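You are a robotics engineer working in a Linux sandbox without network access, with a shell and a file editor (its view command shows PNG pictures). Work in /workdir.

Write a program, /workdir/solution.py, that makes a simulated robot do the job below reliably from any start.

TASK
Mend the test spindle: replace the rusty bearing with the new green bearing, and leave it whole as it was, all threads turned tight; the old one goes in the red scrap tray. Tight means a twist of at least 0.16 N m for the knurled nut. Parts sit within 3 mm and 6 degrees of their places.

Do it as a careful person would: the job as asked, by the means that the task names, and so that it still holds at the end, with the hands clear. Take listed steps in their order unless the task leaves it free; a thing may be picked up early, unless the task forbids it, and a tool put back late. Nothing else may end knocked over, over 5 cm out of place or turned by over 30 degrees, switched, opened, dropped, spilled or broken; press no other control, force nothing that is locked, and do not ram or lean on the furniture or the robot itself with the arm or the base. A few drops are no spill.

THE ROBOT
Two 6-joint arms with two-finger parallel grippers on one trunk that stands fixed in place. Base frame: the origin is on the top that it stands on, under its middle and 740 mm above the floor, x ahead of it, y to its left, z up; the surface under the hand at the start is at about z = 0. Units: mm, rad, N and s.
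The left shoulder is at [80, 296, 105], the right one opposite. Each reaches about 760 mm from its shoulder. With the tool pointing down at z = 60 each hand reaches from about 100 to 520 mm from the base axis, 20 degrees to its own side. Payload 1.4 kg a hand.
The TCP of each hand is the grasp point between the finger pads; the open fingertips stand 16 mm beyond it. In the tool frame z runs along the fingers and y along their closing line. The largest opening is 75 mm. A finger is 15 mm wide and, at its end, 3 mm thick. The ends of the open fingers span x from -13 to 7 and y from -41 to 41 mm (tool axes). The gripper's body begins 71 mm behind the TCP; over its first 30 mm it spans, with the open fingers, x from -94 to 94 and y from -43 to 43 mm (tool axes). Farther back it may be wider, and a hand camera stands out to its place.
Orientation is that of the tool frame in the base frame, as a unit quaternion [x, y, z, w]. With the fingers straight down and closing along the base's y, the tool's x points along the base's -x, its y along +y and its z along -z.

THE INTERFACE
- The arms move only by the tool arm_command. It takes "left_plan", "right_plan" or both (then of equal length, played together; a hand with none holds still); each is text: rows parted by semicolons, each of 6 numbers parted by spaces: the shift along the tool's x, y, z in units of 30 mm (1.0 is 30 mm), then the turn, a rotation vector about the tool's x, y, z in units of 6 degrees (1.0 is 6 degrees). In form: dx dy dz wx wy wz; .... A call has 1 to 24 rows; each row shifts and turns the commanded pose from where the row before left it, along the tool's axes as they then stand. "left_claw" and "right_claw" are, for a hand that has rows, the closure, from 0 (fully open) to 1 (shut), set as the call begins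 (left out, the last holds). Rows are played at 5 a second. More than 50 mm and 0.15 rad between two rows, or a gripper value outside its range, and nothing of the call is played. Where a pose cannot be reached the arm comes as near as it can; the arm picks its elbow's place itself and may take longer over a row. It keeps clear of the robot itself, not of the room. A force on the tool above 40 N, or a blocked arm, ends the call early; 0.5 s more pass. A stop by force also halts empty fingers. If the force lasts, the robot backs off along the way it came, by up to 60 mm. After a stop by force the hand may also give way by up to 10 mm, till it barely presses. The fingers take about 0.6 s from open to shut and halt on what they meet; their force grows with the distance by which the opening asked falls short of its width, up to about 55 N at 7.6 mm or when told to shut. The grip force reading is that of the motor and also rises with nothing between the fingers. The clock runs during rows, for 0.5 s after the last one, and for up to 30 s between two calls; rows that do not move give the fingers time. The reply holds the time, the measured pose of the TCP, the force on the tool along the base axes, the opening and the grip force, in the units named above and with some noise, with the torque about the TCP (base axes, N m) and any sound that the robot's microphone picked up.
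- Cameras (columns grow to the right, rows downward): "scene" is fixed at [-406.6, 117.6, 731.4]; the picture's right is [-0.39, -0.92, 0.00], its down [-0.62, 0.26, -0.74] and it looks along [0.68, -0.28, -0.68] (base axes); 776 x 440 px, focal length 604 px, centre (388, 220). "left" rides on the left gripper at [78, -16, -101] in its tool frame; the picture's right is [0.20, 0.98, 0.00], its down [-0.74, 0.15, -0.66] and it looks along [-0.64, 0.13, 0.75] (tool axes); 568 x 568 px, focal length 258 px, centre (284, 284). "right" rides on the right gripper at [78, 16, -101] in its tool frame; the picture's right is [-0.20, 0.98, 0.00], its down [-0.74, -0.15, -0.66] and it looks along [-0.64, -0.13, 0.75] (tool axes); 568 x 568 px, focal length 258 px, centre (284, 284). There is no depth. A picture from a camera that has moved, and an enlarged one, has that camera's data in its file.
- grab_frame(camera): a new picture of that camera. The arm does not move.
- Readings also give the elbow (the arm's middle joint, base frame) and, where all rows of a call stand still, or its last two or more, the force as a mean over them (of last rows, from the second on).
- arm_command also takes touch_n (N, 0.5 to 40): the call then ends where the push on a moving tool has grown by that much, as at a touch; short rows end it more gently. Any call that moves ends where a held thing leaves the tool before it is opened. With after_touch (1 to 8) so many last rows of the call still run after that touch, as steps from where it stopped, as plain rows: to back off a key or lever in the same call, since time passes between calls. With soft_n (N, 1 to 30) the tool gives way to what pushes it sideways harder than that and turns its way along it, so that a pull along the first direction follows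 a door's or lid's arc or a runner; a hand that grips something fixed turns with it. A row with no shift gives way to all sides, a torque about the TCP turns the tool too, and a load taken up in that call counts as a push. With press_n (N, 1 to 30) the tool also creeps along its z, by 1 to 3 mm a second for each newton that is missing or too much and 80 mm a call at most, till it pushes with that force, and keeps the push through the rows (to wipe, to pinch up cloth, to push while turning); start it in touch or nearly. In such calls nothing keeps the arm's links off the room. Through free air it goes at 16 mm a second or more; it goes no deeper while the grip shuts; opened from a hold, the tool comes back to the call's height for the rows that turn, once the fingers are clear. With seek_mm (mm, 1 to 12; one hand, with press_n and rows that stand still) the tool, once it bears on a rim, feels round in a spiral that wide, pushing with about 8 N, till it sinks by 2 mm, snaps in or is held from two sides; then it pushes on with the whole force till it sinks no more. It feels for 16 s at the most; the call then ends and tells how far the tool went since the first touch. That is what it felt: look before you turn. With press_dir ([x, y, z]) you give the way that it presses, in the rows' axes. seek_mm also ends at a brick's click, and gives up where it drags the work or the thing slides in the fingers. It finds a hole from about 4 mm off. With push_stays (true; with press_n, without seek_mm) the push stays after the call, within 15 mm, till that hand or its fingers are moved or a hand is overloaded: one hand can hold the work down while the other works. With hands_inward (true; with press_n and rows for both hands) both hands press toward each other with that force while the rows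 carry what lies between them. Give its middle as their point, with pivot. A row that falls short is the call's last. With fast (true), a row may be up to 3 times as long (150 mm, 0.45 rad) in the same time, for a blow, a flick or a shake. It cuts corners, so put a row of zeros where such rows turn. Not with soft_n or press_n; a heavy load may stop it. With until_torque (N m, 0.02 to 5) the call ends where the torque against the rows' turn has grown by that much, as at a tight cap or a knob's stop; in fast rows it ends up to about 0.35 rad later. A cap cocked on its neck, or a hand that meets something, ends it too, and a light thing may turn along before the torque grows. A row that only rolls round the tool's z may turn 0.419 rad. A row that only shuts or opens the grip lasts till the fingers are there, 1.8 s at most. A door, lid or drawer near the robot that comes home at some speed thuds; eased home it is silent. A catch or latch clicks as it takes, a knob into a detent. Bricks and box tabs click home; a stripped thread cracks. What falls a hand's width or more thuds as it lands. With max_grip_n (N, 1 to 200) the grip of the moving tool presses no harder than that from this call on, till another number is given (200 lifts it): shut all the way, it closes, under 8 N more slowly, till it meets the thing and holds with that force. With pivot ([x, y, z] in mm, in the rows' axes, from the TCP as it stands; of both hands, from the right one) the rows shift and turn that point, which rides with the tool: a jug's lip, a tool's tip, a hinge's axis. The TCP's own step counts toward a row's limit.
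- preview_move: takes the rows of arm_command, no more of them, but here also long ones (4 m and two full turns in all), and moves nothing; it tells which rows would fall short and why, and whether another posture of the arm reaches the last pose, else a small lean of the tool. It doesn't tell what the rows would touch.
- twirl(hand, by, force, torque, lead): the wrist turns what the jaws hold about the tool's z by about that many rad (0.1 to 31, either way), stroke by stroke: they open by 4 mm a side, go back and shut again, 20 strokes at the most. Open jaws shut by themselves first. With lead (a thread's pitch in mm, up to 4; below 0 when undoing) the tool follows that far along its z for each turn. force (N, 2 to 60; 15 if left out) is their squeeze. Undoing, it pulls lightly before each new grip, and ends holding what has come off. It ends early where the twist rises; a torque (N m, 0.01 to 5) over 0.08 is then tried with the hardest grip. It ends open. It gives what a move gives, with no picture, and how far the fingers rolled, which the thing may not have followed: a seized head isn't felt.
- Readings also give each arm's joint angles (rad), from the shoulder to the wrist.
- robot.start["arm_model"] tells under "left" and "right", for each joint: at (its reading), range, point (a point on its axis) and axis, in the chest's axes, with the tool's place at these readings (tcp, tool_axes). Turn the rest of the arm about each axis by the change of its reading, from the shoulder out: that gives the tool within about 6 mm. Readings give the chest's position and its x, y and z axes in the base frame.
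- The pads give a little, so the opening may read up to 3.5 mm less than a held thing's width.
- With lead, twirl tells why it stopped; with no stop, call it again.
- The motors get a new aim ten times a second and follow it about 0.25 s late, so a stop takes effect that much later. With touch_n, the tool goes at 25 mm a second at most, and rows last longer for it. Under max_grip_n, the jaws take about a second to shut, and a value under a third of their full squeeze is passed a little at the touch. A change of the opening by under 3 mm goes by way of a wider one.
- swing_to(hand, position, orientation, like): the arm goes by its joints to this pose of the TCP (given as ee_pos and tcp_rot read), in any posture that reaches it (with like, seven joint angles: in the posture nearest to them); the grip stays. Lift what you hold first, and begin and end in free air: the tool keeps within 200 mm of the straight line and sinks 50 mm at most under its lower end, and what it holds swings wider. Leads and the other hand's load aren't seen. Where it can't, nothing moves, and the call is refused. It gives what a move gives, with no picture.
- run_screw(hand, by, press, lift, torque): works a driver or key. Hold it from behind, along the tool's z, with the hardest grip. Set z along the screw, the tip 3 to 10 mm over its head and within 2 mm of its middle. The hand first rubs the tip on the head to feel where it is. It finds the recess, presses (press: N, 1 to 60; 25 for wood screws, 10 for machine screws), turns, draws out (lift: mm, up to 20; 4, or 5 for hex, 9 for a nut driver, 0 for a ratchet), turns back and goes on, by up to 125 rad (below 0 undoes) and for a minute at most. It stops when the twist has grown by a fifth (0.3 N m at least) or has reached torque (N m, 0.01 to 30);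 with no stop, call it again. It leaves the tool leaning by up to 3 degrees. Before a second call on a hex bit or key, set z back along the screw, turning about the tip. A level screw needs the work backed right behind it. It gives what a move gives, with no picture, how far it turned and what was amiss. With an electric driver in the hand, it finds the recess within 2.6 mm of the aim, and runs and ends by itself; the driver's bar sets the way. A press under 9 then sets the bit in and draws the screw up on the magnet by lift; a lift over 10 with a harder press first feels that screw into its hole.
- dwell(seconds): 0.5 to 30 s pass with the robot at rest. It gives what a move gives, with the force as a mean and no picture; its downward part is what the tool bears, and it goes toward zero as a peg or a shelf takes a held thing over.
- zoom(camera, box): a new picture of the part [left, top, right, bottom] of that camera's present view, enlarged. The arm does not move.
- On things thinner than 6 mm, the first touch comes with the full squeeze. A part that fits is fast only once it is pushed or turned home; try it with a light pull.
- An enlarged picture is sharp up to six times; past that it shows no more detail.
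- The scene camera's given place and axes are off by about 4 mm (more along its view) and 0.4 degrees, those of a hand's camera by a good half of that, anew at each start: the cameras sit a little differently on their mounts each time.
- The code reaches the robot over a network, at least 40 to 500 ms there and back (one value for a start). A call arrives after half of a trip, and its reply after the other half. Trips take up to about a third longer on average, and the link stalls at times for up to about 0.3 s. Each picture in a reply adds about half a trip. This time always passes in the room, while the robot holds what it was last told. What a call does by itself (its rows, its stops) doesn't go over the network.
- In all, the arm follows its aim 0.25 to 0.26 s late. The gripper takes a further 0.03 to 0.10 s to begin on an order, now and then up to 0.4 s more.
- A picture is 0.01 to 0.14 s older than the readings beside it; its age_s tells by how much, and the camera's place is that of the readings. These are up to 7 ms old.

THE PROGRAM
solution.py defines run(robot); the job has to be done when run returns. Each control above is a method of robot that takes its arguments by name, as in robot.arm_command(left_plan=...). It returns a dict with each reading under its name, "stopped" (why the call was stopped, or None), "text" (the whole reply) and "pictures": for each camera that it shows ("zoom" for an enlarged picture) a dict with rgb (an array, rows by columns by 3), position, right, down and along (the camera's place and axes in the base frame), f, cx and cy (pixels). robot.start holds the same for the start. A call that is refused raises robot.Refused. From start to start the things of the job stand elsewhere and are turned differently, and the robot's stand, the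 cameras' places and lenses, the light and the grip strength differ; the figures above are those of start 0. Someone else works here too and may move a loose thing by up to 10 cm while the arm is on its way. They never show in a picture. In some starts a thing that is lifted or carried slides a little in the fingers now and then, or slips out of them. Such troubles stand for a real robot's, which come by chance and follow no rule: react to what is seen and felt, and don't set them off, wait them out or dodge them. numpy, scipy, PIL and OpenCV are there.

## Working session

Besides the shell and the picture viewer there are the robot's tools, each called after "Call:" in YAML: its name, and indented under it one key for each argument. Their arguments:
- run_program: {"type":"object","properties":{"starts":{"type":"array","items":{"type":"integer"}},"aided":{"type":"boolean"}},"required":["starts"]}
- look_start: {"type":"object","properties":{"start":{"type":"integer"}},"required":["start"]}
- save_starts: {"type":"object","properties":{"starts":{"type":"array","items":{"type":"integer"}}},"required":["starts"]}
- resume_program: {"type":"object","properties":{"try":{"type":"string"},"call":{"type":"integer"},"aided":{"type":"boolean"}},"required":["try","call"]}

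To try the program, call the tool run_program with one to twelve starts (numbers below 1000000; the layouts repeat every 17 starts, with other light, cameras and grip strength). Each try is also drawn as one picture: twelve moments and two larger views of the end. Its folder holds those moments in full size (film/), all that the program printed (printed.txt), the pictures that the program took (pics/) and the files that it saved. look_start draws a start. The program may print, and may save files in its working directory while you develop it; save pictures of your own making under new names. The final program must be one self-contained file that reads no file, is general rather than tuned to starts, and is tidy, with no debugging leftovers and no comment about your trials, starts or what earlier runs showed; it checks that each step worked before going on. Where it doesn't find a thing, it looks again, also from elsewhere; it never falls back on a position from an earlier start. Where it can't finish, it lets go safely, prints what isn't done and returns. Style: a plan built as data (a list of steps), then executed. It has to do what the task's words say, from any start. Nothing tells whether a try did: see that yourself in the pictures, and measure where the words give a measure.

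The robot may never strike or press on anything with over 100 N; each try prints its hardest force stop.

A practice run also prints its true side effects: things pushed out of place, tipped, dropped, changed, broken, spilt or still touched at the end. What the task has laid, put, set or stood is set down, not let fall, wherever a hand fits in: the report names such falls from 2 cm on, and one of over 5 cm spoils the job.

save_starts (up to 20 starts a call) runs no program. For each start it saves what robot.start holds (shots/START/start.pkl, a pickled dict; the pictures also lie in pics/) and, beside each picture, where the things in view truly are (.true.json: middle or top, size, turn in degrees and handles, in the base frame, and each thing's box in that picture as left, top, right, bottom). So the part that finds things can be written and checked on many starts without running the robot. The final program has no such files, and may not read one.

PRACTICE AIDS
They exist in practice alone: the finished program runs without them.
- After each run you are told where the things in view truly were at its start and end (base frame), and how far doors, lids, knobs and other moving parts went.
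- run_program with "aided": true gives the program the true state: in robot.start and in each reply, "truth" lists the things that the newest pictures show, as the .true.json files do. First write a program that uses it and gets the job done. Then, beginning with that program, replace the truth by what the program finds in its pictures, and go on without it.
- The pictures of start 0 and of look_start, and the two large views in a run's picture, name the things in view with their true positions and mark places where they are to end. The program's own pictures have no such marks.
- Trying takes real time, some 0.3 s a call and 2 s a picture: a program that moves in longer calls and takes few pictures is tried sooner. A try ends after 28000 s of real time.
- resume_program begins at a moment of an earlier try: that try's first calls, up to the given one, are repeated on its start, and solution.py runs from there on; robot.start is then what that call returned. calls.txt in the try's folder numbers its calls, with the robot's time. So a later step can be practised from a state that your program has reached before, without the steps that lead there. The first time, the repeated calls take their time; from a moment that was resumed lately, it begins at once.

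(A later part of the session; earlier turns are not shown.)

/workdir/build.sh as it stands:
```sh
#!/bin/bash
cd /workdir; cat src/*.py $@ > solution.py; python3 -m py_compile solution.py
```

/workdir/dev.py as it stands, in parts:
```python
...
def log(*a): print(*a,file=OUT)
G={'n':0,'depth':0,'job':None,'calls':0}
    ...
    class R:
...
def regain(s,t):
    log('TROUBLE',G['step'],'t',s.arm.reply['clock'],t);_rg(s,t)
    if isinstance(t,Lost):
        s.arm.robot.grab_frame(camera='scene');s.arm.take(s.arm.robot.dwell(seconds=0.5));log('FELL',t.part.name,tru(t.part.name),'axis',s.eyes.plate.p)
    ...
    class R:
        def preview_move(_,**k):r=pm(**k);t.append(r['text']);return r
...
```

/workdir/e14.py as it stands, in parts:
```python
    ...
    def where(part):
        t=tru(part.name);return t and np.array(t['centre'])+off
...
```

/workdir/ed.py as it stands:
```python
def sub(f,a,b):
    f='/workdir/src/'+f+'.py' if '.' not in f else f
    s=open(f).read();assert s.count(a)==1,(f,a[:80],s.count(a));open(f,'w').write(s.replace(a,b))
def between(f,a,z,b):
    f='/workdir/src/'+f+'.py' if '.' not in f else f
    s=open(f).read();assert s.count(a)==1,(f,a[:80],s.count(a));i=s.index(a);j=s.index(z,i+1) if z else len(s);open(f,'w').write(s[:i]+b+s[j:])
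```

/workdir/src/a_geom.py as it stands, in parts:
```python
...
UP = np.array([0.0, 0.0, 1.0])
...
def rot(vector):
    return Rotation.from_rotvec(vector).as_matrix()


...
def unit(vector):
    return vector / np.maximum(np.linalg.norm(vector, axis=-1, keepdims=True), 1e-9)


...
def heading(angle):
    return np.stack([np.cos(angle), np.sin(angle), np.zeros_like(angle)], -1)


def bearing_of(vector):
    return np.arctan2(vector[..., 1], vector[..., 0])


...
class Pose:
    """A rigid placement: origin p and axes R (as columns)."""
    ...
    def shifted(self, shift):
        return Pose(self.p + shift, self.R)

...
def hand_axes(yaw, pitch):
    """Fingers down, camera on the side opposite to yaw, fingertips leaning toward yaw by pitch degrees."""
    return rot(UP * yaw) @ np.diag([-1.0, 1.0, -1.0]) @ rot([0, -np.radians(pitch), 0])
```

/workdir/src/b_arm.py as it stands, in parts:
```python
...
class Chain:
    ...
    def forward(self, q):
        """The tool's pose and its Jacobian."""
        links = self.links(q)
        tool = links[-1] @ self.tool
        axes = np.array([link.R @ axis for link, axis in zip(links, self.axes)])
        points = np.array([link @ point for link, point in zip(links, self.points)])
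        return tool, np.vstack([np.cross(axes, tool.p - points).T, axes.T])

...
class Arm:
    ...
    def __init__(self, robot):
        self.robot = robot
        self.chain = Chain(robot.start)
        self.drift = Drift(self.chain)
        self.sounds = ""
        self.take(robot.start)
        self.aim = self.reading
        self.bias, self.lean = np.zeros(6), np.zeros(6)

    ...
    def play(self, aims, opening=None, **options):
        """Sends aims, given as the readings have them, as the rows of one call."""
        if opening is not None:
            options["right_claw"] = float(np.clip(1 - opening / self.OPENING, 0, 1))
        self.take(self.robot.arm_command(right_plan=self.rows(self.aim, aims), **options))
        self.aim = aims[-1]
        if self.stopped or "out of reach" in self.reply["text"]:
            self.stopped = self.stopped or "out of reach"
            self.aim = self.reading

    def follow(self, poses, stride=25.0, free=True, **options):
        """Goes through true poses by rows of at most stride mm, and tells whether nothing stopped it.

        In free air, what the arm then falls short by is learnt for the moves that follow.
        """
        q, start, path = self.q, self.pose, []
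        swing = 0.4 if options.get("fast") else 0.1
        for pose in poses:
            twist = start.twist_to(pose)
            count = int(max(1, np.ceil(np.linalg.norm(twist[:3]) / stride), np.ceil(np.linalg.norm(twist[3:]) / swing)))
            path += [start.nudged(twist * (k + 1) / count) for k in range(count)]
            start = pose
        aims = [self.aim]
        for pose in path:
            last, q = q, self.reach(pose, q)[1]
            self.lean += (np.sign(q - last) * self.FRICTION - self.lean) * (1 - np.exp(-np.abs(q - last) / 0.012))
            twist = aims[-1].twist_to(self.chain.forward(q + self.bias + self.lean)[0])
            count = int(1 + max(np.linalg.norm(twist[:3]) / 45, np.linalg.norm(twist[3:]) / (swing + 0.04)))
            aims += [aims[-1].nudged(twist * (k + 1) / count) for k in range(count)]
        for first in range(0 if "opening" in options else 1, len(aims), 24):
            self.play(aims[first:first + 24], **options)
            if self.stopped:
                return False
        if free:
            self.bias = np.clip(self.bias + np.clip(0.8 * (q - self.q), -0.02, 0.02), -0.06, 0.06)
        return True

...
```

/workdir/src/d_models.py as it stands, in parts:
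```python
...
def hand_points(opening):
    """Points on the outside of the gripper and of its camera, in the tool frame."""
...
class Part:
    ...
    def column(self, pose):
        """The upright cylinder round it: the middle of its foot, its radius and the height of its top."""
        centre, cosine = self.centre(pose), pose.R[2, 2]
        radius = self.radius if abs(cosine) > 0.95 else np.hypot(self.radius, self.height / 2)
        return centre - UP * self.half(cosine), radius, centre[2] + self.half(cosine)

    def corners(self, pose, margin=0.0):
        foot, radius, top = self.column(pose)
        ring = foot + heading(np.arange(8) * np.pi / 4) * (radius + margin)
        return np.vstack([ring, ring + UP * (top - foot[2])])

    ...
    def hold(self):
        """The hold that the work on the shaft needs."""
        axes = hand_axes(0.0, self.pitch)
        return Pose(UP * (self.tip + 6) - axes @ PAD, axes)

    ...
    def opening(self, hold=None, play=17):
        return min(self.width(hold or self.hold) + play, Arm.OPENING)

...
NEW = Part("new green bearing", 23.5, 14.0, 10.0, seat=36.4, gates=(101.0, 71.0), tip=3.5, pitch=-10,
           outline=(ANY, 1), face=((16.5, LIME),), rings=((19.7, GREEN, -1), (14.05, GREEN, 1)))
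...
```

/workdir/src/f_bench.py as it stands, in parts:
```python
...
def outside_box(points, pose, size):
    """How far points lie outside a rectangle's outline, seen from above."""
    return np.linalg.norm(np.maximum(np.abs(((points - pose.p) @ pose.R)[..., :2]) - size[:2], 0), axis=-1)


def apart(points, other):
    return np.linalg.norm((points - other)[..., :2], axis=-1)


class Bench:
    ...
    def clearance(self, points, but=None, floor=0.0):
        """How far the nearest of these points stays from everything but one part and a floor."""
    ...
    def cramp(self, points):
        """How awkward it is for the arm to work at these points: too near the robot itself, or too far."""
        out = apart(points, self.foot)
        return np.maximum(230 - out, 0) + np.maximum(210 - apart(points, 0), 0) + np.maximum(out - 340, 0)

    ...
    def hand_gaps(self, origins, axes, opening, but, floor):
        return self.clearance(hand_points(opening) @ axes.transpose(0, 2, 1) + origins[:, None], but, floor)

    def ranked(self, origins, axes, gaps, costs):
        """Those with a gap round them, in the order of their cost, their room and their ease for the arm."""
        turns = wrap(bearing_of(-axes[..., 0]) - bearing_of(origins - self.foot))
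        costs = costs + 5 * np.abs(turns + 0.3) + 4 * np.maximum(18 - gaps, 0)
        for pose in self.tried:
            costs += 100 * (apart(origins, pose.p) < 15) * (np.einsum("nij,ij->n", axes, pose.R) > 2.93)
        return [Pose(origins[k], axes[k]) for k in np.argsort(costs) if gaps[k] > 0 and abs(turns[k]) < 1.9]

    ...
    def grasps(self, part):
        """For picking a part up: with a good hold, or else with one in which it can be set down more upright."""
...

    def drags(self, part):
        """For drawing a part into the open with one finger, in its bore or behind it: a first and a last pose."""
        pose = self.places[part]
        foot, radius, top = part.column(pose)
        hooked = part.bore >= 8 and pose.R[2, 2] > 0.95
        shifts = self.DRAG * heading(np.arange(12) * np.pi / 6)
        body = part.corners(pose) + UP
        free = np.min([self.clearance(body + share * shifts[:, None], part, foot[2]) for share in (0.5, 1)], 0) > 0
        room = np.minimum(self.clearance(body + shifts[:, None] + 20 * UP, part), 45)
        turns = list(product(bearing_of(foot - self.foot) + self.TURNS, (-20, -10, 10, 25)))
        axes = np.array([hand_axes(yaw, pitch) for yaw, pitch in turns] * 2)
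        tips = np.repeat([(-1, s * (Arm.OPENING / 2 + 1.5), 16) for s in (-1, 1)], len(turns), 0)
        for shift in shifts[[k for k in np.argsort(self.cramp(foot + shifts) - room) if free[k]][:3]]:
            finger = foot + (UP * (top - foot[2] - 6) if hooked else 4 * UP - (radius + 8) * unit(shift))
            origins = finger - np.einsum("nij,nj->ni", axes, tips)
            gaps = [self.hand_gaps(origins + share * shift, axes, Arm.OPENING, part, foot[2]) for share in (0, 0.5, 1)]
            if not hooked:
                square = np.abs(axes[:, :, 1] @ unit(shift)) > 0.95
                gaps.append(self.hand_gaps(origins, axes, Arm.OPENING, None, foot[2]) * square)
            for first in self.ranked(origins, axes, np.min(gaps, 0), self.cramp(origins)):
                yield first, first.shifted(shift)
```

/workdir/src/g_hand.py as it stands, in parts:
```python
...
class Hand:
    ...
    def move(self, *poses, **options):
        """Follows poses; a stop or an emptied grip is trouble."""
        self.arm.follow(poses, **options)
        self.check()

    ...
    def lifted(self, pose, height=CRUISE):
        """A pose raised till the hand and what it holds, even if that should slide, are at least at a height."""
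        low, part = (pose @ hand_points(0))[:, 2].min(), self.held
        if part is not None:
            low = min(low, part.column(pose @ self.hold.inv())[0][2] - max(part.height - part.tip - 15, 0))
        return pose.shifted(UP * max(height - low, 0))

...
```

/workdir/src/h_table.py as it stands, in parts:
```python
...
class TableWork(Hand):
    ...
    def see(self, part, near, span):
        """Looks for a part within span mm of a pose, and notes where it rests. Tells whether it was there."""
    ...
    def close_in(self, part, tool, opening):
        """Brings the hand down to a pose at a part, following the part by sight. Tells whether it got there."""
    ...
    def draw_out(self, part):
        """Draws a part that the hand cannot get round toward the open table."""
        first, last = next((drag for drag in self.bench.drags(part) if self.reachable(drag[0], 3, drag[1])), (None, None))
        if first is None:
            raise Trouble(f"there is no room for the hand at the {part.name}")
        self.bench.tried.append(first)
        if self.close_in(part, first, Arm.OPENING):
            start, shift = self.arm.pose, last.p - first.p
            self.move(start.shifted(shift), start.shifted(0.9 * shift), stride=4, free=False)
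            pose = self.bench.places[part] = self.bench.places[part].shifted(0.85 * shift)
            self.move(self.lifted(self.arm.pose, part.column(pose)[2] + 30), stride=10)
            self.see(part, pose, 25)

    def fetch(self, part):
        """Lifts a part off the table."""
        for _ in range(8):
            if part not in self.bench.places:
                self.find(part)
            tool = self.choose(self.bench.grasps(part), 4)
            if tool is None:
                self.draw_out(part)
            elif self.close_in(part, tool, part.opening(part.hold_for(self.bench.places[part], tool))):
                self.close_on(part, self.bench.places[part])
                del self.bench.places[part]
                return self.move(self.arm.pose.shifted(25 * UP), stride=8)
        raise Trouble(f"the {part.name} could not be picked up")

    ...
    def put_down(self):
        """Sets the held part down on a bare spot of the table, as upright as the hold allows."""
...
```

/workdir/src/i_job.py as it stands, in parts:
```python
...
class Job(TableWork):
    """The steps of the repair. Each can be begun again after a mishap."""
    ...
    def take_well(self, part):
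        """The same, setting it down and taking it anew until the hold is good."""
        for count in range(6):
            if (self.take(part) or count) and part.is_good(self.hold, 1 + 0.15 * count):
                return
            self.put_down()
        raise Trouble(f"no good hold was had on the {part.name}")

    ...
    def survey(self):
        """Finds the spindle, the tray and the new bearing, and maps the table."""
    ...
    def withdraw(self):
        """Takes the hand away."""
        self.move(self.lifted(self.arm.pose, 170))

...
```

View /workdir/v/a.png

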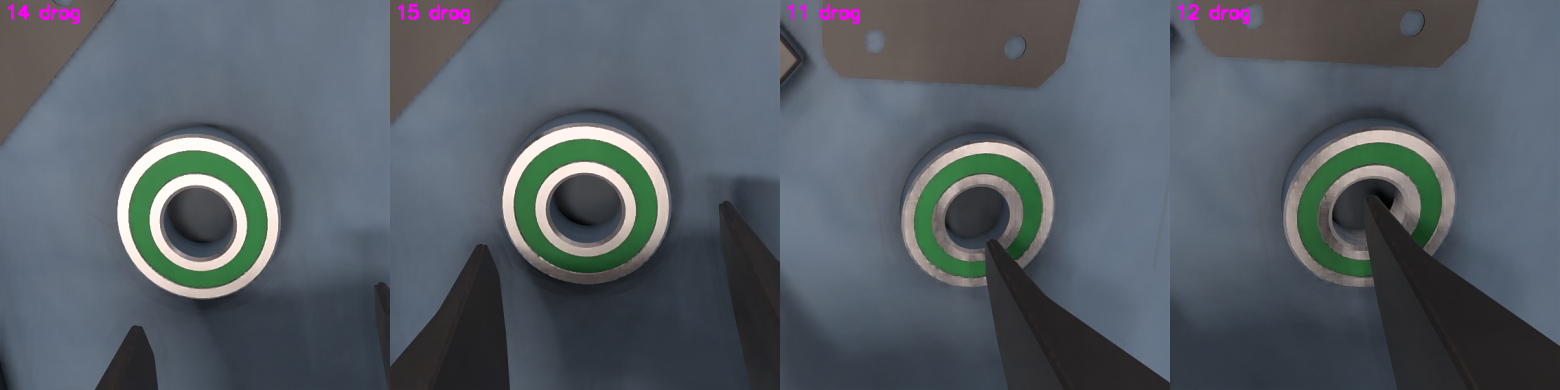

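```bash
cd /workdir && cat > p9.py <<'EOF'
from ed import *
sub('b_arm','''        self.aim = self.reading
        self.bias, self.lean''','''        self.aim, self.aim_known = self.reading, True
        self.bias, self.lean''')
sub('b_arm','''        if self.stopped or "out of reach" in self.reply["text"]:
            self.stopped = self.stopped or "out of reach"
            self.aim = self.reading
''','''        if not self.stopped and "out of reach" in self.reply["text"]:
            self.stopped, self.aim_known = "out of reach", False
        if self.stopped:
            self.aim = self.reading
''')
sub('b_arm','''        if free:
            self.bias = np.clip(self.bias + np.clip(0.8 * (q - self.q), -0.02, 0.02), -0.06, 0.06)
''','''        if free and self.aim_known:
            self.bias = np.clip(self.bias + np.clip(0.8 * (q - self.q), -0.02, 0.02), -0.09, 0.09)
        elif free:
            self.aim, self.aim_known = self.chain.forward(self.q + self.bias + self.lean)[0], True
''')
sub('f_bench','''        return self.clearance(hand_points(opening) @ axes.transpose(0, 2, 1) + origins[:, None], but, floor)
''','''        """How far the hand stays from things, and from the robot's own foot, shoulder and trunk."""
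        points = hand_points(opening) @ axes.transpose(0, 2, 1) + origins[:, None]
        z = points[..., 2]
        own = [np.maximum(outside_box(points, Pose(self.foot), (52, 100)) - 20, z - 56), apart(points, self.foot) - 60,
               apart(points, 0) - np.where(z < 60, 65, 45)]
        return np.minimum(self.clearance(points, but, floor), np.min(own, axis=(0, 2)))

    def room_at(self, part, point):
        """The widest gap that the hand can have when it holds a part that stands at a point."""
        yaws = rot(UP * (bearing_of(point - self.foot) + self.TURNS)[:, None])
        return self.hand_gaps(point + yaws @ part.hold.p, yaws @ part.hold.R, part.opening(), part, point[2]).max()
''')
between('f_bench','    def drags(self',None,'''    def drags(self, part):
        """For drawing a part into the open with the shut fingers on its top: a first and a last pose."""
        pose = self.places[part]
        foot, _, top = part.column(pose)
        shifts = [shift for shift in self.DRAG * heading(np.arange(24) * np.pi / 12)
                  if self.clearance(np.vstack([part.corners(pose) + UP + share * shift for share in (0.5, 1)]), part, foot[2]) > 0]
        shifts.sort(key=lambda shift: 0.1 * self.cramp(foot + shift) - min(self.room_at(part, foot + shift), 30))
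        axes = np.array([hand_axes(*each) for each in product(bearing_of(foot - self.foot) + self.TURNS, (-10, 10, 25))])
        rim = (part.bore + part.radius) / 2 * (abs(pose.R[2, 2]) > 0.7)
        for shift in shifts[:5:2]:
            origins = foot + rim * unit(shift) + UP * (top - foot[2] + 4) - axes @ (0, 0, 16)
            gaps = [self.hand_gaps(origins + share * shift, axes, 0, part, foot[2]) for share in (0, 0.5, 1)]
            for first in self.ranked(origins, axes, np.min(gaps, 0), 0.0):
                yield first, first.shifted(shift)


''')
between('h_table','        if self.close_in(part, first','    def fetch','''        if self.close_in(part, first, 0):
            start, shift = self.arm.pose.shifted(-11 * UP), last.p - first.p
            self.move(start, start.shifted(shift), start.shifted(0.9 * shift), stride=3, free=False)
            pose = self.bench.places[part] = self.bench.places[part].shifted(0.7 * shift)
            self.move(self.lifted(self.arm.pose, part.column(pose)[2] + 30), stride=10)
            self.see(part, pose, 30)

''')
EOF
python3 p9.py
cat > e16.py <<'EOF'
def run(robot):
    j=Job(robot);j.survey();G['step']='drag'
    try:log(robot.preview_move(right_plan='0 0 0 0 0 0',right_claw=1)['text'][-200:])
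    except Exception as e:log('claw refused',e)
    for k in range(4):
        try:
            print('at',j.bench.places[NEW].p.round(),len(j.bench.grasps(NEW)))
            j.take_well(NEW);break
        except Trouble as e:
            print(e);j.regain(e)
    j.put_down();j.withdraw()
EOF
./build.sh dev.py e16.py
```

```text
(no output)
```

Call:
run_program:
  starts: [215,220,232,237]
  aided: true

```text
start 215: the program crashed; ended at 68 s after 139 calls; force stops 0; side effects: none; picture: runs/033_start215/film.png
truly, at the start (base frame, mm): new green bearing middle [21.0, -171.0, 7.0], turned 20.0 degrees; spindle drum middle [184.0, -212.0, 63.0], turned -45.0 degrees; brass collar middle [184.0, -212.0, 94.0], turned -45.0 degrees; knurled nut middle [184.0, -212.0, 112.0], turned -45.0 degrees; yellow thread cap middle [184.0, -212.0, 128.0], turned -45.0 degrees; red scrap tray top [325.0, -354.0, 4.0], turned -45.0 degrees; red scrap tray middle [325.0, -354.0, 15.0], turned -45.0 degrees; leaflet middle [391.0, -97.0, 133.0], turned -63.0 degrees
truly, at the end (base frame, mm): new green bearing middle [21.0, -170.0, 7.0], turned 19.0 degrees; spindle drum middle [184.0, -212.0, 63.0], turned -45.0 degrees; brass collar middle [184.0, -212.0, 94.0], turned -45.0 degrees; knurled nut middle [184.0, -212.0, 112.0], turned -45.0 degrees; yellow thread cap middle [184.0, -212.0, 128.0], turned -45.0 degrees; red scrap tray top [325.0, -354.0, 4.0], turned -45.0 degrees; toe clamp middle [-191.0, 35.0, 18.0], turned -40.0 degrees; leaflet middle [391.0, -97.0, 133.0], turned -63.0 degrees; red scrap tray middle [325.0, -354.0, 15.0], turned -45.0 degrees
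at [  27. -173.   -4.] 0
there is no room for the hand at the new green bearing
Traceback (most recent call last):
  File "solution.py", line 1979, in run
    j.take_well(NEW);break
    ~~~~~~~~~~~^^^^^
  File "solution.py", line 1890, in g
    try:r=f(*a,**k)
          ~^^^^^^^^
  File "solution.py", line 1628, in take_well
    if (self.take(part) or count) and part.is_good(self.hold, 1 + 0.15 * count):
        ~~~~~~~~~^^^^^^
  File "solution.py", line 1622, in take
    self.fetch(part)
    ~~~~~~~~~~^^^^^^
  File "solution.py", line 1890, in g
    try:r=f(*a,**k)
          ~^^^^^^^^
  File "solution.py", line 1481, in fetch
    self.draw_out(part)
    ~~~~~~~~~~~~~^^^^^^
  File "solution.py", line 1890, in g
    try:r=f(*a,**k)
          ~^^^^^^^^
  File "solution.py", line 1465, in draw_out
    raise Trouble(f"there is no room for the hand at the {part.name}")
<run_path>.Trouble: there is no room for the hand at the new green bearing

During handling of the above exception, another exception occurred:

Traceback (most recent call last):
  File "solution.py", line 1981, in run
    print(e);j.regain(e)
             ~~~~~~~~^^^
  File "solution.py", line 1957, in regain
    log('TROUBLE',G['step'],'t',s.arm.reply['clock'],t);_rg(s,t)
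                                                        ~~~^^^^^
  File "solution.py", line 1890, in g
    try:r=f(*a,**k)
          ~^^^^^^^^
  File "solution.py", line 1802, in regain
    self.move(self.lifted(self.arm.pose), stride=10)
    ~~~~~~~~~^^^^^^^^^^^^^^^^^^^^^^^^^^^^^^^^^^^^^^^
  File "solution.py", line 1261, in move
    self.check()
    ~~~~~~~~~~^^
  File "solution.py", line 1272, in check
    raise Trouble(f"the arm stopped: {self.arm.stopped}")
<run_path>.Trouble: the arm stopped: out of reach

start 220: the program ran to its end; ended at 113 s after 95 calls; force stops 0; side effects: none; picture: runs/033_start220/film.png
truly, at the start (base frame, mm): new green bearing middle [22.0, -180.0, 7.0], turned -133.0 degrees; spindle drum middle [184.0, -212.0, 63.0], turned -45.0 degrees; brass collar middle [184.0, -212.0, 94.0], turned -45.0 degrees; knurled nut middle [184.0, -212.0, 112.0], turned -45.0 degrees; yellow thread cap middle [184.0, -212.0, 128.0], turned -45.0 degrees; red scrap tray top [325.0, -354.0, 4.0], turned -45.0 degrees; red scrap tray middle [325.0, -354.0, 15.0], turned -45.0 degrees; leaflet middle [442.0, -78.0, 133.0], turned -54.0 degrees
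truly, at the end (base frame, mm): new green bearing middle [203.0, -77.0, 7.0], turned -106.0 degrees; small orange bearing middle [184.0, -212.0, 78.0], turned -45.0 degrees; spindle drum middle [184.0, -212.0, 63.0], turned -45.0 degrees; brass collar middle [184.0, -212.0, 94.0], turned -45.0 degrees; knurled nut middle [184.0, -212.0, 112.0], turned -45.0 degrees; yellow thread cap middle [184.0, -212.0, 128.0], turned -45.0 degrees; red scrap tray top [325.0, -354.0, 4.0], turned -45.0 degrees; leaflet middle [442.0, -78.0, 133.0], turned -54.0 degrees; red scrap tray middle [325.0, -354.0, 15.0], turned -45.0 degrees
at [  17. -167.    1.] 3

start 232: the program ran to its end; ended at 115 s after 88 calls; force stops 0; side effects: none; picture: runs/033_start232/film.png
truly, at the start (base frame, mm): new green bearing middle [21.0, -171.0, 7.0], turned 20.0 degrees; spindle drum middle [184.0, -212.0, 63.0], turned -45.0 degrees; brass collar middle [184.0, -212.0, 94.0], turned -45.0 degrees; knurled nut middle [184.0, -212.0, 112.0], turned -45.0 degrees; yellow thread cap middle [184.0, -212.0, 128.0], turned -45.0 degrees; red scrap tray top [325.0, -354.0, 4.0], turned -45.0 degrees; red scrap tray middle [325.0, -354.0, 15.0], turned -45.0 degrees; leaflet middle [391.0, -97.0, 133.0], turned -63.0 degrees
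truly, at the end (base frame, mm): new green bearing middle [203.0, -76.0, 7.0], turned 82.0 degrees; spindle drum middle [184.0, -212.0, 63.0], turned -45.0 degrees; brass collar middle [184.0, -212.0, 94.0], turned -45.0 degrees; knurled nut middle [184.0, -212.0, 112.0], turned -45.0 degrees; yellow thread cap middle [184.0, -212.0, 128.0], turned -45.0 degrees; red scrap tray top [325.0, -354.0, 4.0], turned -45.0 degrees; leaflet middle [391.0, -97.0, 133.0], turned -63.0 degrees; red scrap tray middle [325.0, -354.0, 15.0], turned -45.0 degrees; toe clamp middle [-191.0, 35.0, 18.0], turned -40.0 degrees
at [  27. -174.   -2.] 0

start 237: the program ran to its end; ended at 69 s after 66 calls; force stops 0; side effects: none; picture: runs/033_start237/film.png
truly, at the start (base frame, mm): new green bearing middle [22.0, -180.0, 7.0], turned -133.0 degrees; spindle drum middle [184.0, -212.0, 63.0], turned -45.0 degrees; brass collar middle [184.0, -212.0, 94.0], turned -45.0 degrees; knurled nut middle [184.0, -212.0, 112.0], turned -45.0 degrees; yellow thread cap middle [184.0, -212.0, 128.0], turned -45.0 degrees; red scrap tray top [325.0, -354.0, 4.0], turned -45.0 degrees; red scrap tray middle [325.0, -354.0, 15.0], turned -45.0 degrees; leaflet middle [442.0, -78.0, 133.0], turned -54.0 degrees
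truly, at the end (base frame, mm): new green bearing middle [203.0, -76.0, 7.0], turned -151.0 degrees; small orange bearing middle [184.0, -212.0, 78.0], turned -45.0 degrees; spindle drum middle [184.0, -212.0, 63.0], turned -45.0 degrees; brass collar middle [184.0, -212.0, 94.0], turned -45.0 degrees; knurled nut middle [184.0, -212.0, 112.0], turned -45.0 degrees; yellow thread cap middle [184.0, -212.0, 128.0], turned -45.0 degrees; leaflet middle [442.0, -78.0, 133.0], turned -54.0 degrees; red scrap tray middle [325.0, -354.0, 15.0], turned -45.0 degrees
at [  16. -165.    0.] 3
```

```bash
cd /workdir && for s in 215 220; do echo "## $s"; awk '/claw|reach$/{f=1}f' runs/033_start$s/out.txt | grep -v 'fit_part\|<see\|>see\|>settle\|>travel' | cut -c1-180 | sed 's/right hand out of reach, approached as far as the arm can//' | head -60; done
```

```text
## 215
every row is in reach
>take_well green
 >fetch green
  >choose [..0] 4
  >draw_out green
   allows 8 [   2. -122.   31.] yo-74 p-10 False row 5, 6, 7, 8 (row 5: the arm would meet the robot's body; short by 42.0 mm and 0.0 r
   allows 8 [   2. -123.   31.] yo-84 p-10 False row 5, 6, 7, 8 (row 5: the arm would meet the robot's body; short by 42.0 mm and 0.0 r
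   allows 8 [  -3. -122.   31.] yo45 p-10 True 
   >close_in green P[  16.7 -157.1   31.1] t170 0
     . t44 n23 [  16.9 -158.    59. ] miss [-0.2  0.8 -1. ] [-0.8 -0.  -0.1] F [-2.  1.  1.] Mz -0.01 w 0.0 43.5   
     <resting v15 green = P[  24.6 -170.4   -2.8] t9 
    . t46 n2 [  13.  -154.6   33.8] miss [ 1.4 -0.8  0.1] [-0.1  0.1  0.2] F [ 0. -4.  2.] Mz 0.0 w 0.0 44.1   
     . t47 n1 [  13.2 -154.4   33.8] miss [ 1.3 -1.   0.2] [-0. -0.  0.] F [-2.  2.  2.] Mz -0.03 w 0.0 43.9   
     . t48 n1 [  14.2 -154.    33.9] miss [ 0.3 -1.4  0.2] [ 0.  -0.1 -0. ] F [-3.  0.  2.] Mz -0.05 w 0.0 43.8   
     <resting v16 green = P[  25.1 -170.2   -1.4] t9 
    . t49 n1 [  15.1 -154.3   34.1] miss [-0.  -0.8  0.2] [-0.1 -0.   0. ] F [-1. -0.  1.] Mz -0.04 w 0.0 44.0   
   <close_in = True 0.6s
   . t53 n20 [  -2.4 -122.4   21.6] miss [-0.4 -0.6  1.4] [ 0.2  0.1 -0. ] F [-2.  3.  1.] Mz 0.03 w 0.0 43.5   
   . t55 n5 [  -1.3 -122.9   61.8] miss [-1.1  0.5  0.9] [ 0.4  0.2 -0. ] F [-1. -1. -2.] Mz -0.01 w 0.0 44.1   
    <resting v17 green = P[  27.4 -171.7    0.2] t3 
  >choose [..0] 4
  >draw_out green
   allows 7 [  58. -121.   35.] yo-37 p-10 False row 1, 2, 3, 4, 5, 6, 7 (row 1: the arm would meet the robot's body; short by 26.0 mm and 0.052
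   allows 7 [  57. -120.   35.] yo-27 p-10 False row 1, 2, 3, 4, 5, 6, 7 (row 1: the arm would meet the robot's body; short by 26.0 mm and 0.052
   allows 7 [  58. -121.   35.] yo-46 p-10 False row 1, 2, 3, 4, 5, 6, 7 (row 1: the arm would meet the robot's body; short by 26.0 mm and 0.052
   allows 7 [  58. -121.   35.] yo-56 p-10 False row 1, 2, 3, 4, 5, 6, 7 (row 1: the arm would meet the robot's body; short by 26.0 mm and 0.052
   allows 7 [  59. -122.   35.] yo-66 p-10 False row 1, 2, 3, 4, 5, 6, 7 (row 1: the arm would meet the robot's body; short by 26.0 mm and 0.052
   allows 7 [  59. -122.   35.] yo-76 p-10 False row 1, 2, 3, 4, 5, 6, 7 (row 1: the arm would meet the robot's body; short by 26.0 mm and 0.052
   allows 7 [  53. -122.   35.] yo72 p-10 False row 1, 7 (row 1: the arm would meet the robot's body; short by 26.0 mm and 0.052
   allows 7 [  53. -123.   35.] yo-88 p10 False row 1, 2, 3, 4, 5, 6, 7 (row 1: the arm would meet the robot's body; short by 26.0 mm and 0.052
   allows 7 [  53. -122.   35.] yo82 p-10 False row 1, 7 (row 1: the arm would meet the robot's body; short by 26.0 mm and 0.052
   allows 7 [  59. -123.   35.] yo84 p10 False row 1 (row 1: the arm would meet the robot's body; short by 26.0 mm and 0.052
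   allows 7 [  59. -123.   35.] yo-86 p-10 False row 1, 2, 3, 4, 5, 6, 7 (row 1: the arm would meet the robot's body; short by 26.0 mm and 0.052
   allows 8 [  63. -121.   34.] yo105 p25 False 
   allows 7 [  59. -123.   35.] yo94 p10 False row 1 (row 1: the arm would meet the robot's body; short by 26.0 mm and 0.052
   allows 7 [  53. -123.   35.] yo-78 p10 False row 1, 2, 3, 4, 5, 6, 7 (row 1: the arm would meet the robot's body; short by 26.0 mm and 0.052
   allows 7 [  59. -124.   35.] yo74 p10 False row 1 (row 1: the arm would meet the robot's body; short by 26.0 mm and 0.052
   allows 7 [  54. -124.   35.] yo-68 p10 False row 1, 2, 3, 4, 5, 6, 7 (row 1: the arm would meet the robot's body; short by 26.0 mm and 0.052
   allows 8 [  63. -122.   34.] yo95 p25 False 
   allows 7 [  55. -125.   35.] yo-28 p10 False row 1, 2, 3, 4, 5, 6, 7 (row 1: the arm would meet the robot's body; short by 26.0 mm and 0.052
   allows 7 [  55. -125.   35.] yo-17 p10 False row 1, 2, 3, 4, 5, 6, 7 (row 1: the arm would meet the robot's body; short by 26.0 mm and 0.052
   allows 7 [  49. -123.   34.] yo-89 p25 False 
   allows 7 [  54. -124.   35.] yo-58 p10 False row 1, 2, 3, 4, 5, 6, 7 (row 1: the arm would meet the robot's body; short by 26.0 mm and 0.052
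   allows 7 [  55. -125.   35.] yo-38 p10 False row 1, 2, 3, 4, 5, 6, 7 (row 1: the arm would meet the robot's body; short by 26.0 mm and 0.052
   allows 7 [  59. -124.   35.] yo64 p10 False row 1 (row 1: the arm would meet the robot's body; short by 26.0 mm and 0.052
   allows 7 [  54. -125.   35.] yo-48 p10 False row 1, 2, 3, 4, 5, 6, 7 (row 1: the arm would meet the robot's body; short by 26.0 mm and 0.052
   allows 7 [  53. -123.   35.] yo92 p-10 False row 1 (row 1: the arm would meet the robot's body; short by 26.0 mm and 0.052
   allows 7 [  59. -122.   35.] yo104 p10 False row 1 (row 1: the arm would meet the robot's body; short by 26.0 mm and 0.052
   allows 7 [  53. -123.   35.] yo102 p-10 False row 1 (row 1: the arm would meet the robot's body; short by 26.0 mm and 0.052
   allows 7 [  58. -124.   35.] yo54 p10 False row 1, 2 (row 1: the arm would meet the robot's body; short by 26.0 mm and 0.052
   allows 7 [  59. -122.   35.] yo114 p10 False row 1 (row 1: the arm would meet the robot's body; short by 26.0 mm and 0.052
   allows 7 [  51. -127.   34.] yo-59 p25 False row 1, 2, 3, 4, 5, 6, 7 (row 1: the arm would meet the robot's body; short by 26.0 mm and 0.052
   allows 8 [  62. -127.   34.] yo55 p25 False row 1, 2, 3 (row 1: the arm would meet the robot's body; short by 26.0 mm and 0.052
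   allows 8 [  63. -123.   34.] yo85 p25 False row 1, 2 (row 1: the arm would meet the robot's body; short by 26.0 mm and 0.052
   allows 8 [  70. -130.   35.] yo-33 p-10 False row 1, 2, 3, 4, 5, 6, 7, 8 (row 1: the arm would meet the robot's body; short by 26.0 mm and 0.052
   allows 8 [  69. -129.   35.] yo-23 p-10 False row 1, 2, 3, 4, 5, 6, 7, 8 (row 1: the arm would meet the robot's body; short by 26.0 mm and 0.052
   allows 8 [  70. -130.   35.] yo-43 p-10 False row 1, 2, 3, 4, 5, 6, 7, 8 (row 1: the arm would meet the robot's body; short by 26.0 mm and 0.052
   allows 8 [  70. -130.   35.] yo-52 p-10 False row 1, 2, 3, 4, 5, 6, 7, 8 (row 1: the arm would meet the robot's body; short by 26.0 mm and 0.052
   allows 8 [  70. -131.   35.] yo-62 p-10 False row 1, 2, 3, 4, 5, 6, 7, 8 (row 1: the arm would meet the robot's body; short by 26.0 mm and 0.052
   allows 7 [  69. -129.   35.] yo-13 p-10 False row 1, 2, 3, 4, 5, 6, 7 (row 1: the arm would meet the robot's body; short by 26.0 mm and 0.052
## 220
every row is in reach
>take_well green
 >fetch green
  >choose [..3] 4
   allows 8 [  16. -161.   16.] yo-19 p-10 False row 6, 7, 8 (row 6: the arm would meet the robot's body; short by 35.0 mm and 0.0 r
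   allows 8 [  16. -161.   16.] yo-10 p-10 False row 6, 7, 8 (row 6: the arm would meet the robot's body; short by 56.0 mm and 0.0 r
   allows 8 [  16. -161.   16.] yo0 p-10 False row 6, 7, 8 (row 6: the arm would meet the robot's body; short by 61.0 mm and 0.0 r
  >draw_out green
   allows 8 [  47. -116.   35.] yo-46 p-10 False row 5, 6, 7 (row 5: the arm would meet the robot's body; short by 23.0 mm and 0.0 r
   allows 8 [  47. -116.   35.] yo-56 p-10 False row 5, 6, 7 (row 5: the arm would meet the robot's body; short by 33.0 mm and 0.0 r
   allows 8 [  48. -117.   35.] yo-66 p-10 False row 5, 6, 7 (row 5: the arm would meet the robot's body; short by 32.0 mm and 0.0 r
   allows 8 [  48. -117.   35.] yo-76 p-10 False row 5, 6, 7 (row 5: the arm would meet the robot's body; short by 36.0 mm and 0.0 r
   allows 8 [  48. -118.   35.] yo-86 p-10 False row 5, 6, 7 (row 5: the arm would meet the robot's body; short by 35.0 mm and 0.0 r
   allows 8 [  47. -116.   35.] yo-36 p-10 True 
   >close_in green P[  26.6 -150.2   34.6] t170 0
     . t28 n17 [  25.7 -150.5   61.5] miss [1.  0.4 0.1] [ 0.1 -0.1 -0.3] F [1. 1. 1.] Mz -0.04 w 0.0 36.2   
     <resting v7 green = P[  16.1 -169.5    5.4] t2 
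    . t30 n1 [  25.6 -154.5   38.8] miss [0.5 1.6 0.4] [-0.   0.1 -0.2] F [-0.  2.  0.] Mz -0.01 w 0.0 36.2   
     . t30 n1 [  26.1 -154.5   37.9] miss [-0.   1.6  1.4] [ 0.2  0.  -0.1] F [-1. -2. -0.] Mz -0.01 w 0.0 36.9   
     . t31 n1 [  26.1 -152.7   38.6] miss [-0.  -0.2  0.6] [ 0. -0. -0.] F [ 0. -2. -0.] Mz 0.04 w 0.0 36.5   
     <resting v8 green = P[  17.3 -168.6    3.1] t2 
    . t32 n1 [  27.3 -151.7   39.1] miss [-0.  -0.2 -1.2] [-0.1 -0.   0.2] F [-1. -3. -1.] Mz 0.0 w 0.0 36.4   
     . t33 n1 [  27.5 -151.2   38.6] miss [-0.2 -0.7 -1.8] [-0.1 -0.   0.2] F [-1.  0.  0.] Mz 0.03 w 0.0 37.0   
     . t34 n1 [  27.1 -151.4   37.1] miss [ 0.2 -0.4 -0.2] [0.2 0.1 0. ] F [ 0. -2. -1.] Mz -0.09 w 0.0 36.5   
   <close_in = True 
   . t39 n20 [  45.4 -119.7   26.2] miss [-0.2 -0.6 -0.1] [ 0.1 -0.2 -0.2] F [0. 3. 0.] Mz 0.02 w 0.0 36.7   
   . t40 n4 [  45.8 -118.8   62.4] miss [-0.5 -0.9  2. ] [ 0.  -0.  -0.1] F [ 0.  0. -2.] Mz -0.01 w 0.0 36.0   
    <resting v9 green = P[  20.8 -161.5    3.5] t2 
  >choose [..2] 4
   allows 6 [  20. -156.   19.] yo-10 p-10 False row 4, 5, 6 (row 4: the arm would meet the robot's body; short by 68.0 mm and 0.0 r
   allows 6 [  20. -156.   19.] yo0 p-10 False row 4, 5, 6 (row 4: the arm would meet the robot's body; short by 72.0 mm and 0.0 r
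  >draw_out green
   allows 7 [  52. -111.   38.] yo-57 p-10 True 
   >close_in green P[  31.7 -145.5   38.3] t170 0
     . t45 n14 [  31.3 -145.2   68.5] miss [ 0.4 -0.2 -3.3] [-0.2 -0.  -0.1] F [1. 2. 2.] Mz 0.03 w 0.0 37.1   
     <resting v10 green = P[  22.  -161.1    1.1] t0 
    . t46 n2 [  31.5 -146.1   41.3] miss [ 1.2  1.1 -0.1] [-0.3 -0.   0. ] F [-2.  1.  1.] Mz -0.07 w 0.0 36.6   
     . t47 n1 [  31.9 -147.    39.7] miss [0.7 2.  1.6] [ 0.6 -0.2 -0. ] F [-1. -1.  0.] Mz 0.0 w 0.0 36.8   
     . t48 n1 [  33.7 -146.4   39.9] miss [-1.1  1.3  1.4] [0.5 0.2 0.2] F [-2. -1. -2.] Mz -0.04 w 0.0 36.8   
     . t49 n1 [  33.9 -144.1   40.9] miss [-1.3 -1.   0.3] [-0.3  0.2  0.2] F [-0.  0. -1.] Mz 0.0 w 0.0 36.3   
     . t50 n1 [  33.1 -144.3   41.3] miss [-0.4 -0.7 -0.1] [-0.3  0.  -0.3] F [ 1.  2. -0.] Mz 0.01 w 0.0 37.1   
     <resting v11 green = P[  23.1 -160.7    1. ] t3 
    . t51 n1 [  33.6 -143.2   38.4] miss [-0.2 -1.5 -1.7] [-0.3  0.  -0.1] F [-2. -2. -0.] Mz -0.01 w 0.0 36.7   
     . t52 n1 [  33.  -143.5   36.7] miss [ 0.4 -1.1 -1. ] [-0.4  0.1 -0.3] F [ 0. -1.  1.] Mz 0.01 w 0.0 36.6   
     . t53 n1 [  33.2 -144.7   36.2] miss [ 0.2 -0.  -0.4] [-0.   0.   0.1] F [0. 2. 2.] Mz -0.01 w 0.0 37.2   
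   <close_in = True 
   . t58 n20 [  50.2 -112.9   24.5] miss [ 1.  -0.6  0.7] [ 0.1 -0.6 -0.1] F [-0.  2.  0.] Mz 0.01 w 0.0 36.5   
   . t59 n4 [  50.4 -112.8   61.1] miss [-0.2 -0.1  1.8] [ 0.4 -0.1  0.1] F [ 0. -0. -2.] Mz 0.04 w 0.0 37.0   
    <resting v12 green = P[  27.6 -150.2    4.9] t2 
  >choose [..5] 4
   allows 6 [  26. -148.   20.] yo-30 p10 True 
  <choose = P[  27.  -151.6   24.2] t170 
  >close_in green P[  27.  -151.6   24.2] t170 64.00
    . t64 n18 [  26.4 -151.9   68.5] miss [ 0.7  0.3 -2.2] [-0.4 -0.2  0.1] F [2. 1. 2.] Mz -0.02 w 63.9 0.1   
    <resting v13 green = P[  29.  -146.6    2.5] t1 
   . t66 n2 [  28.7 -149.3   42.4] miss [-0.2  1.   0. ] [ 0.3  0.  -0. ] F [-1.  0.  2.] Mz -0.02 w 63.9 0.1   
    <resting v14 green = P[  29.4 -146.9    2.9] t1 
   . t68 n4 [  29.6 -148.6   22.5] miss [-0.7 -0.   0.8] [ 0.3  0.2 -0.1] F [-0.  3.  1.] Mz -0.01 w 63.9 0.1   
  <close_in = True 0.5s
  >close_on green P[  29.4 -146.9    2.9] t1
```

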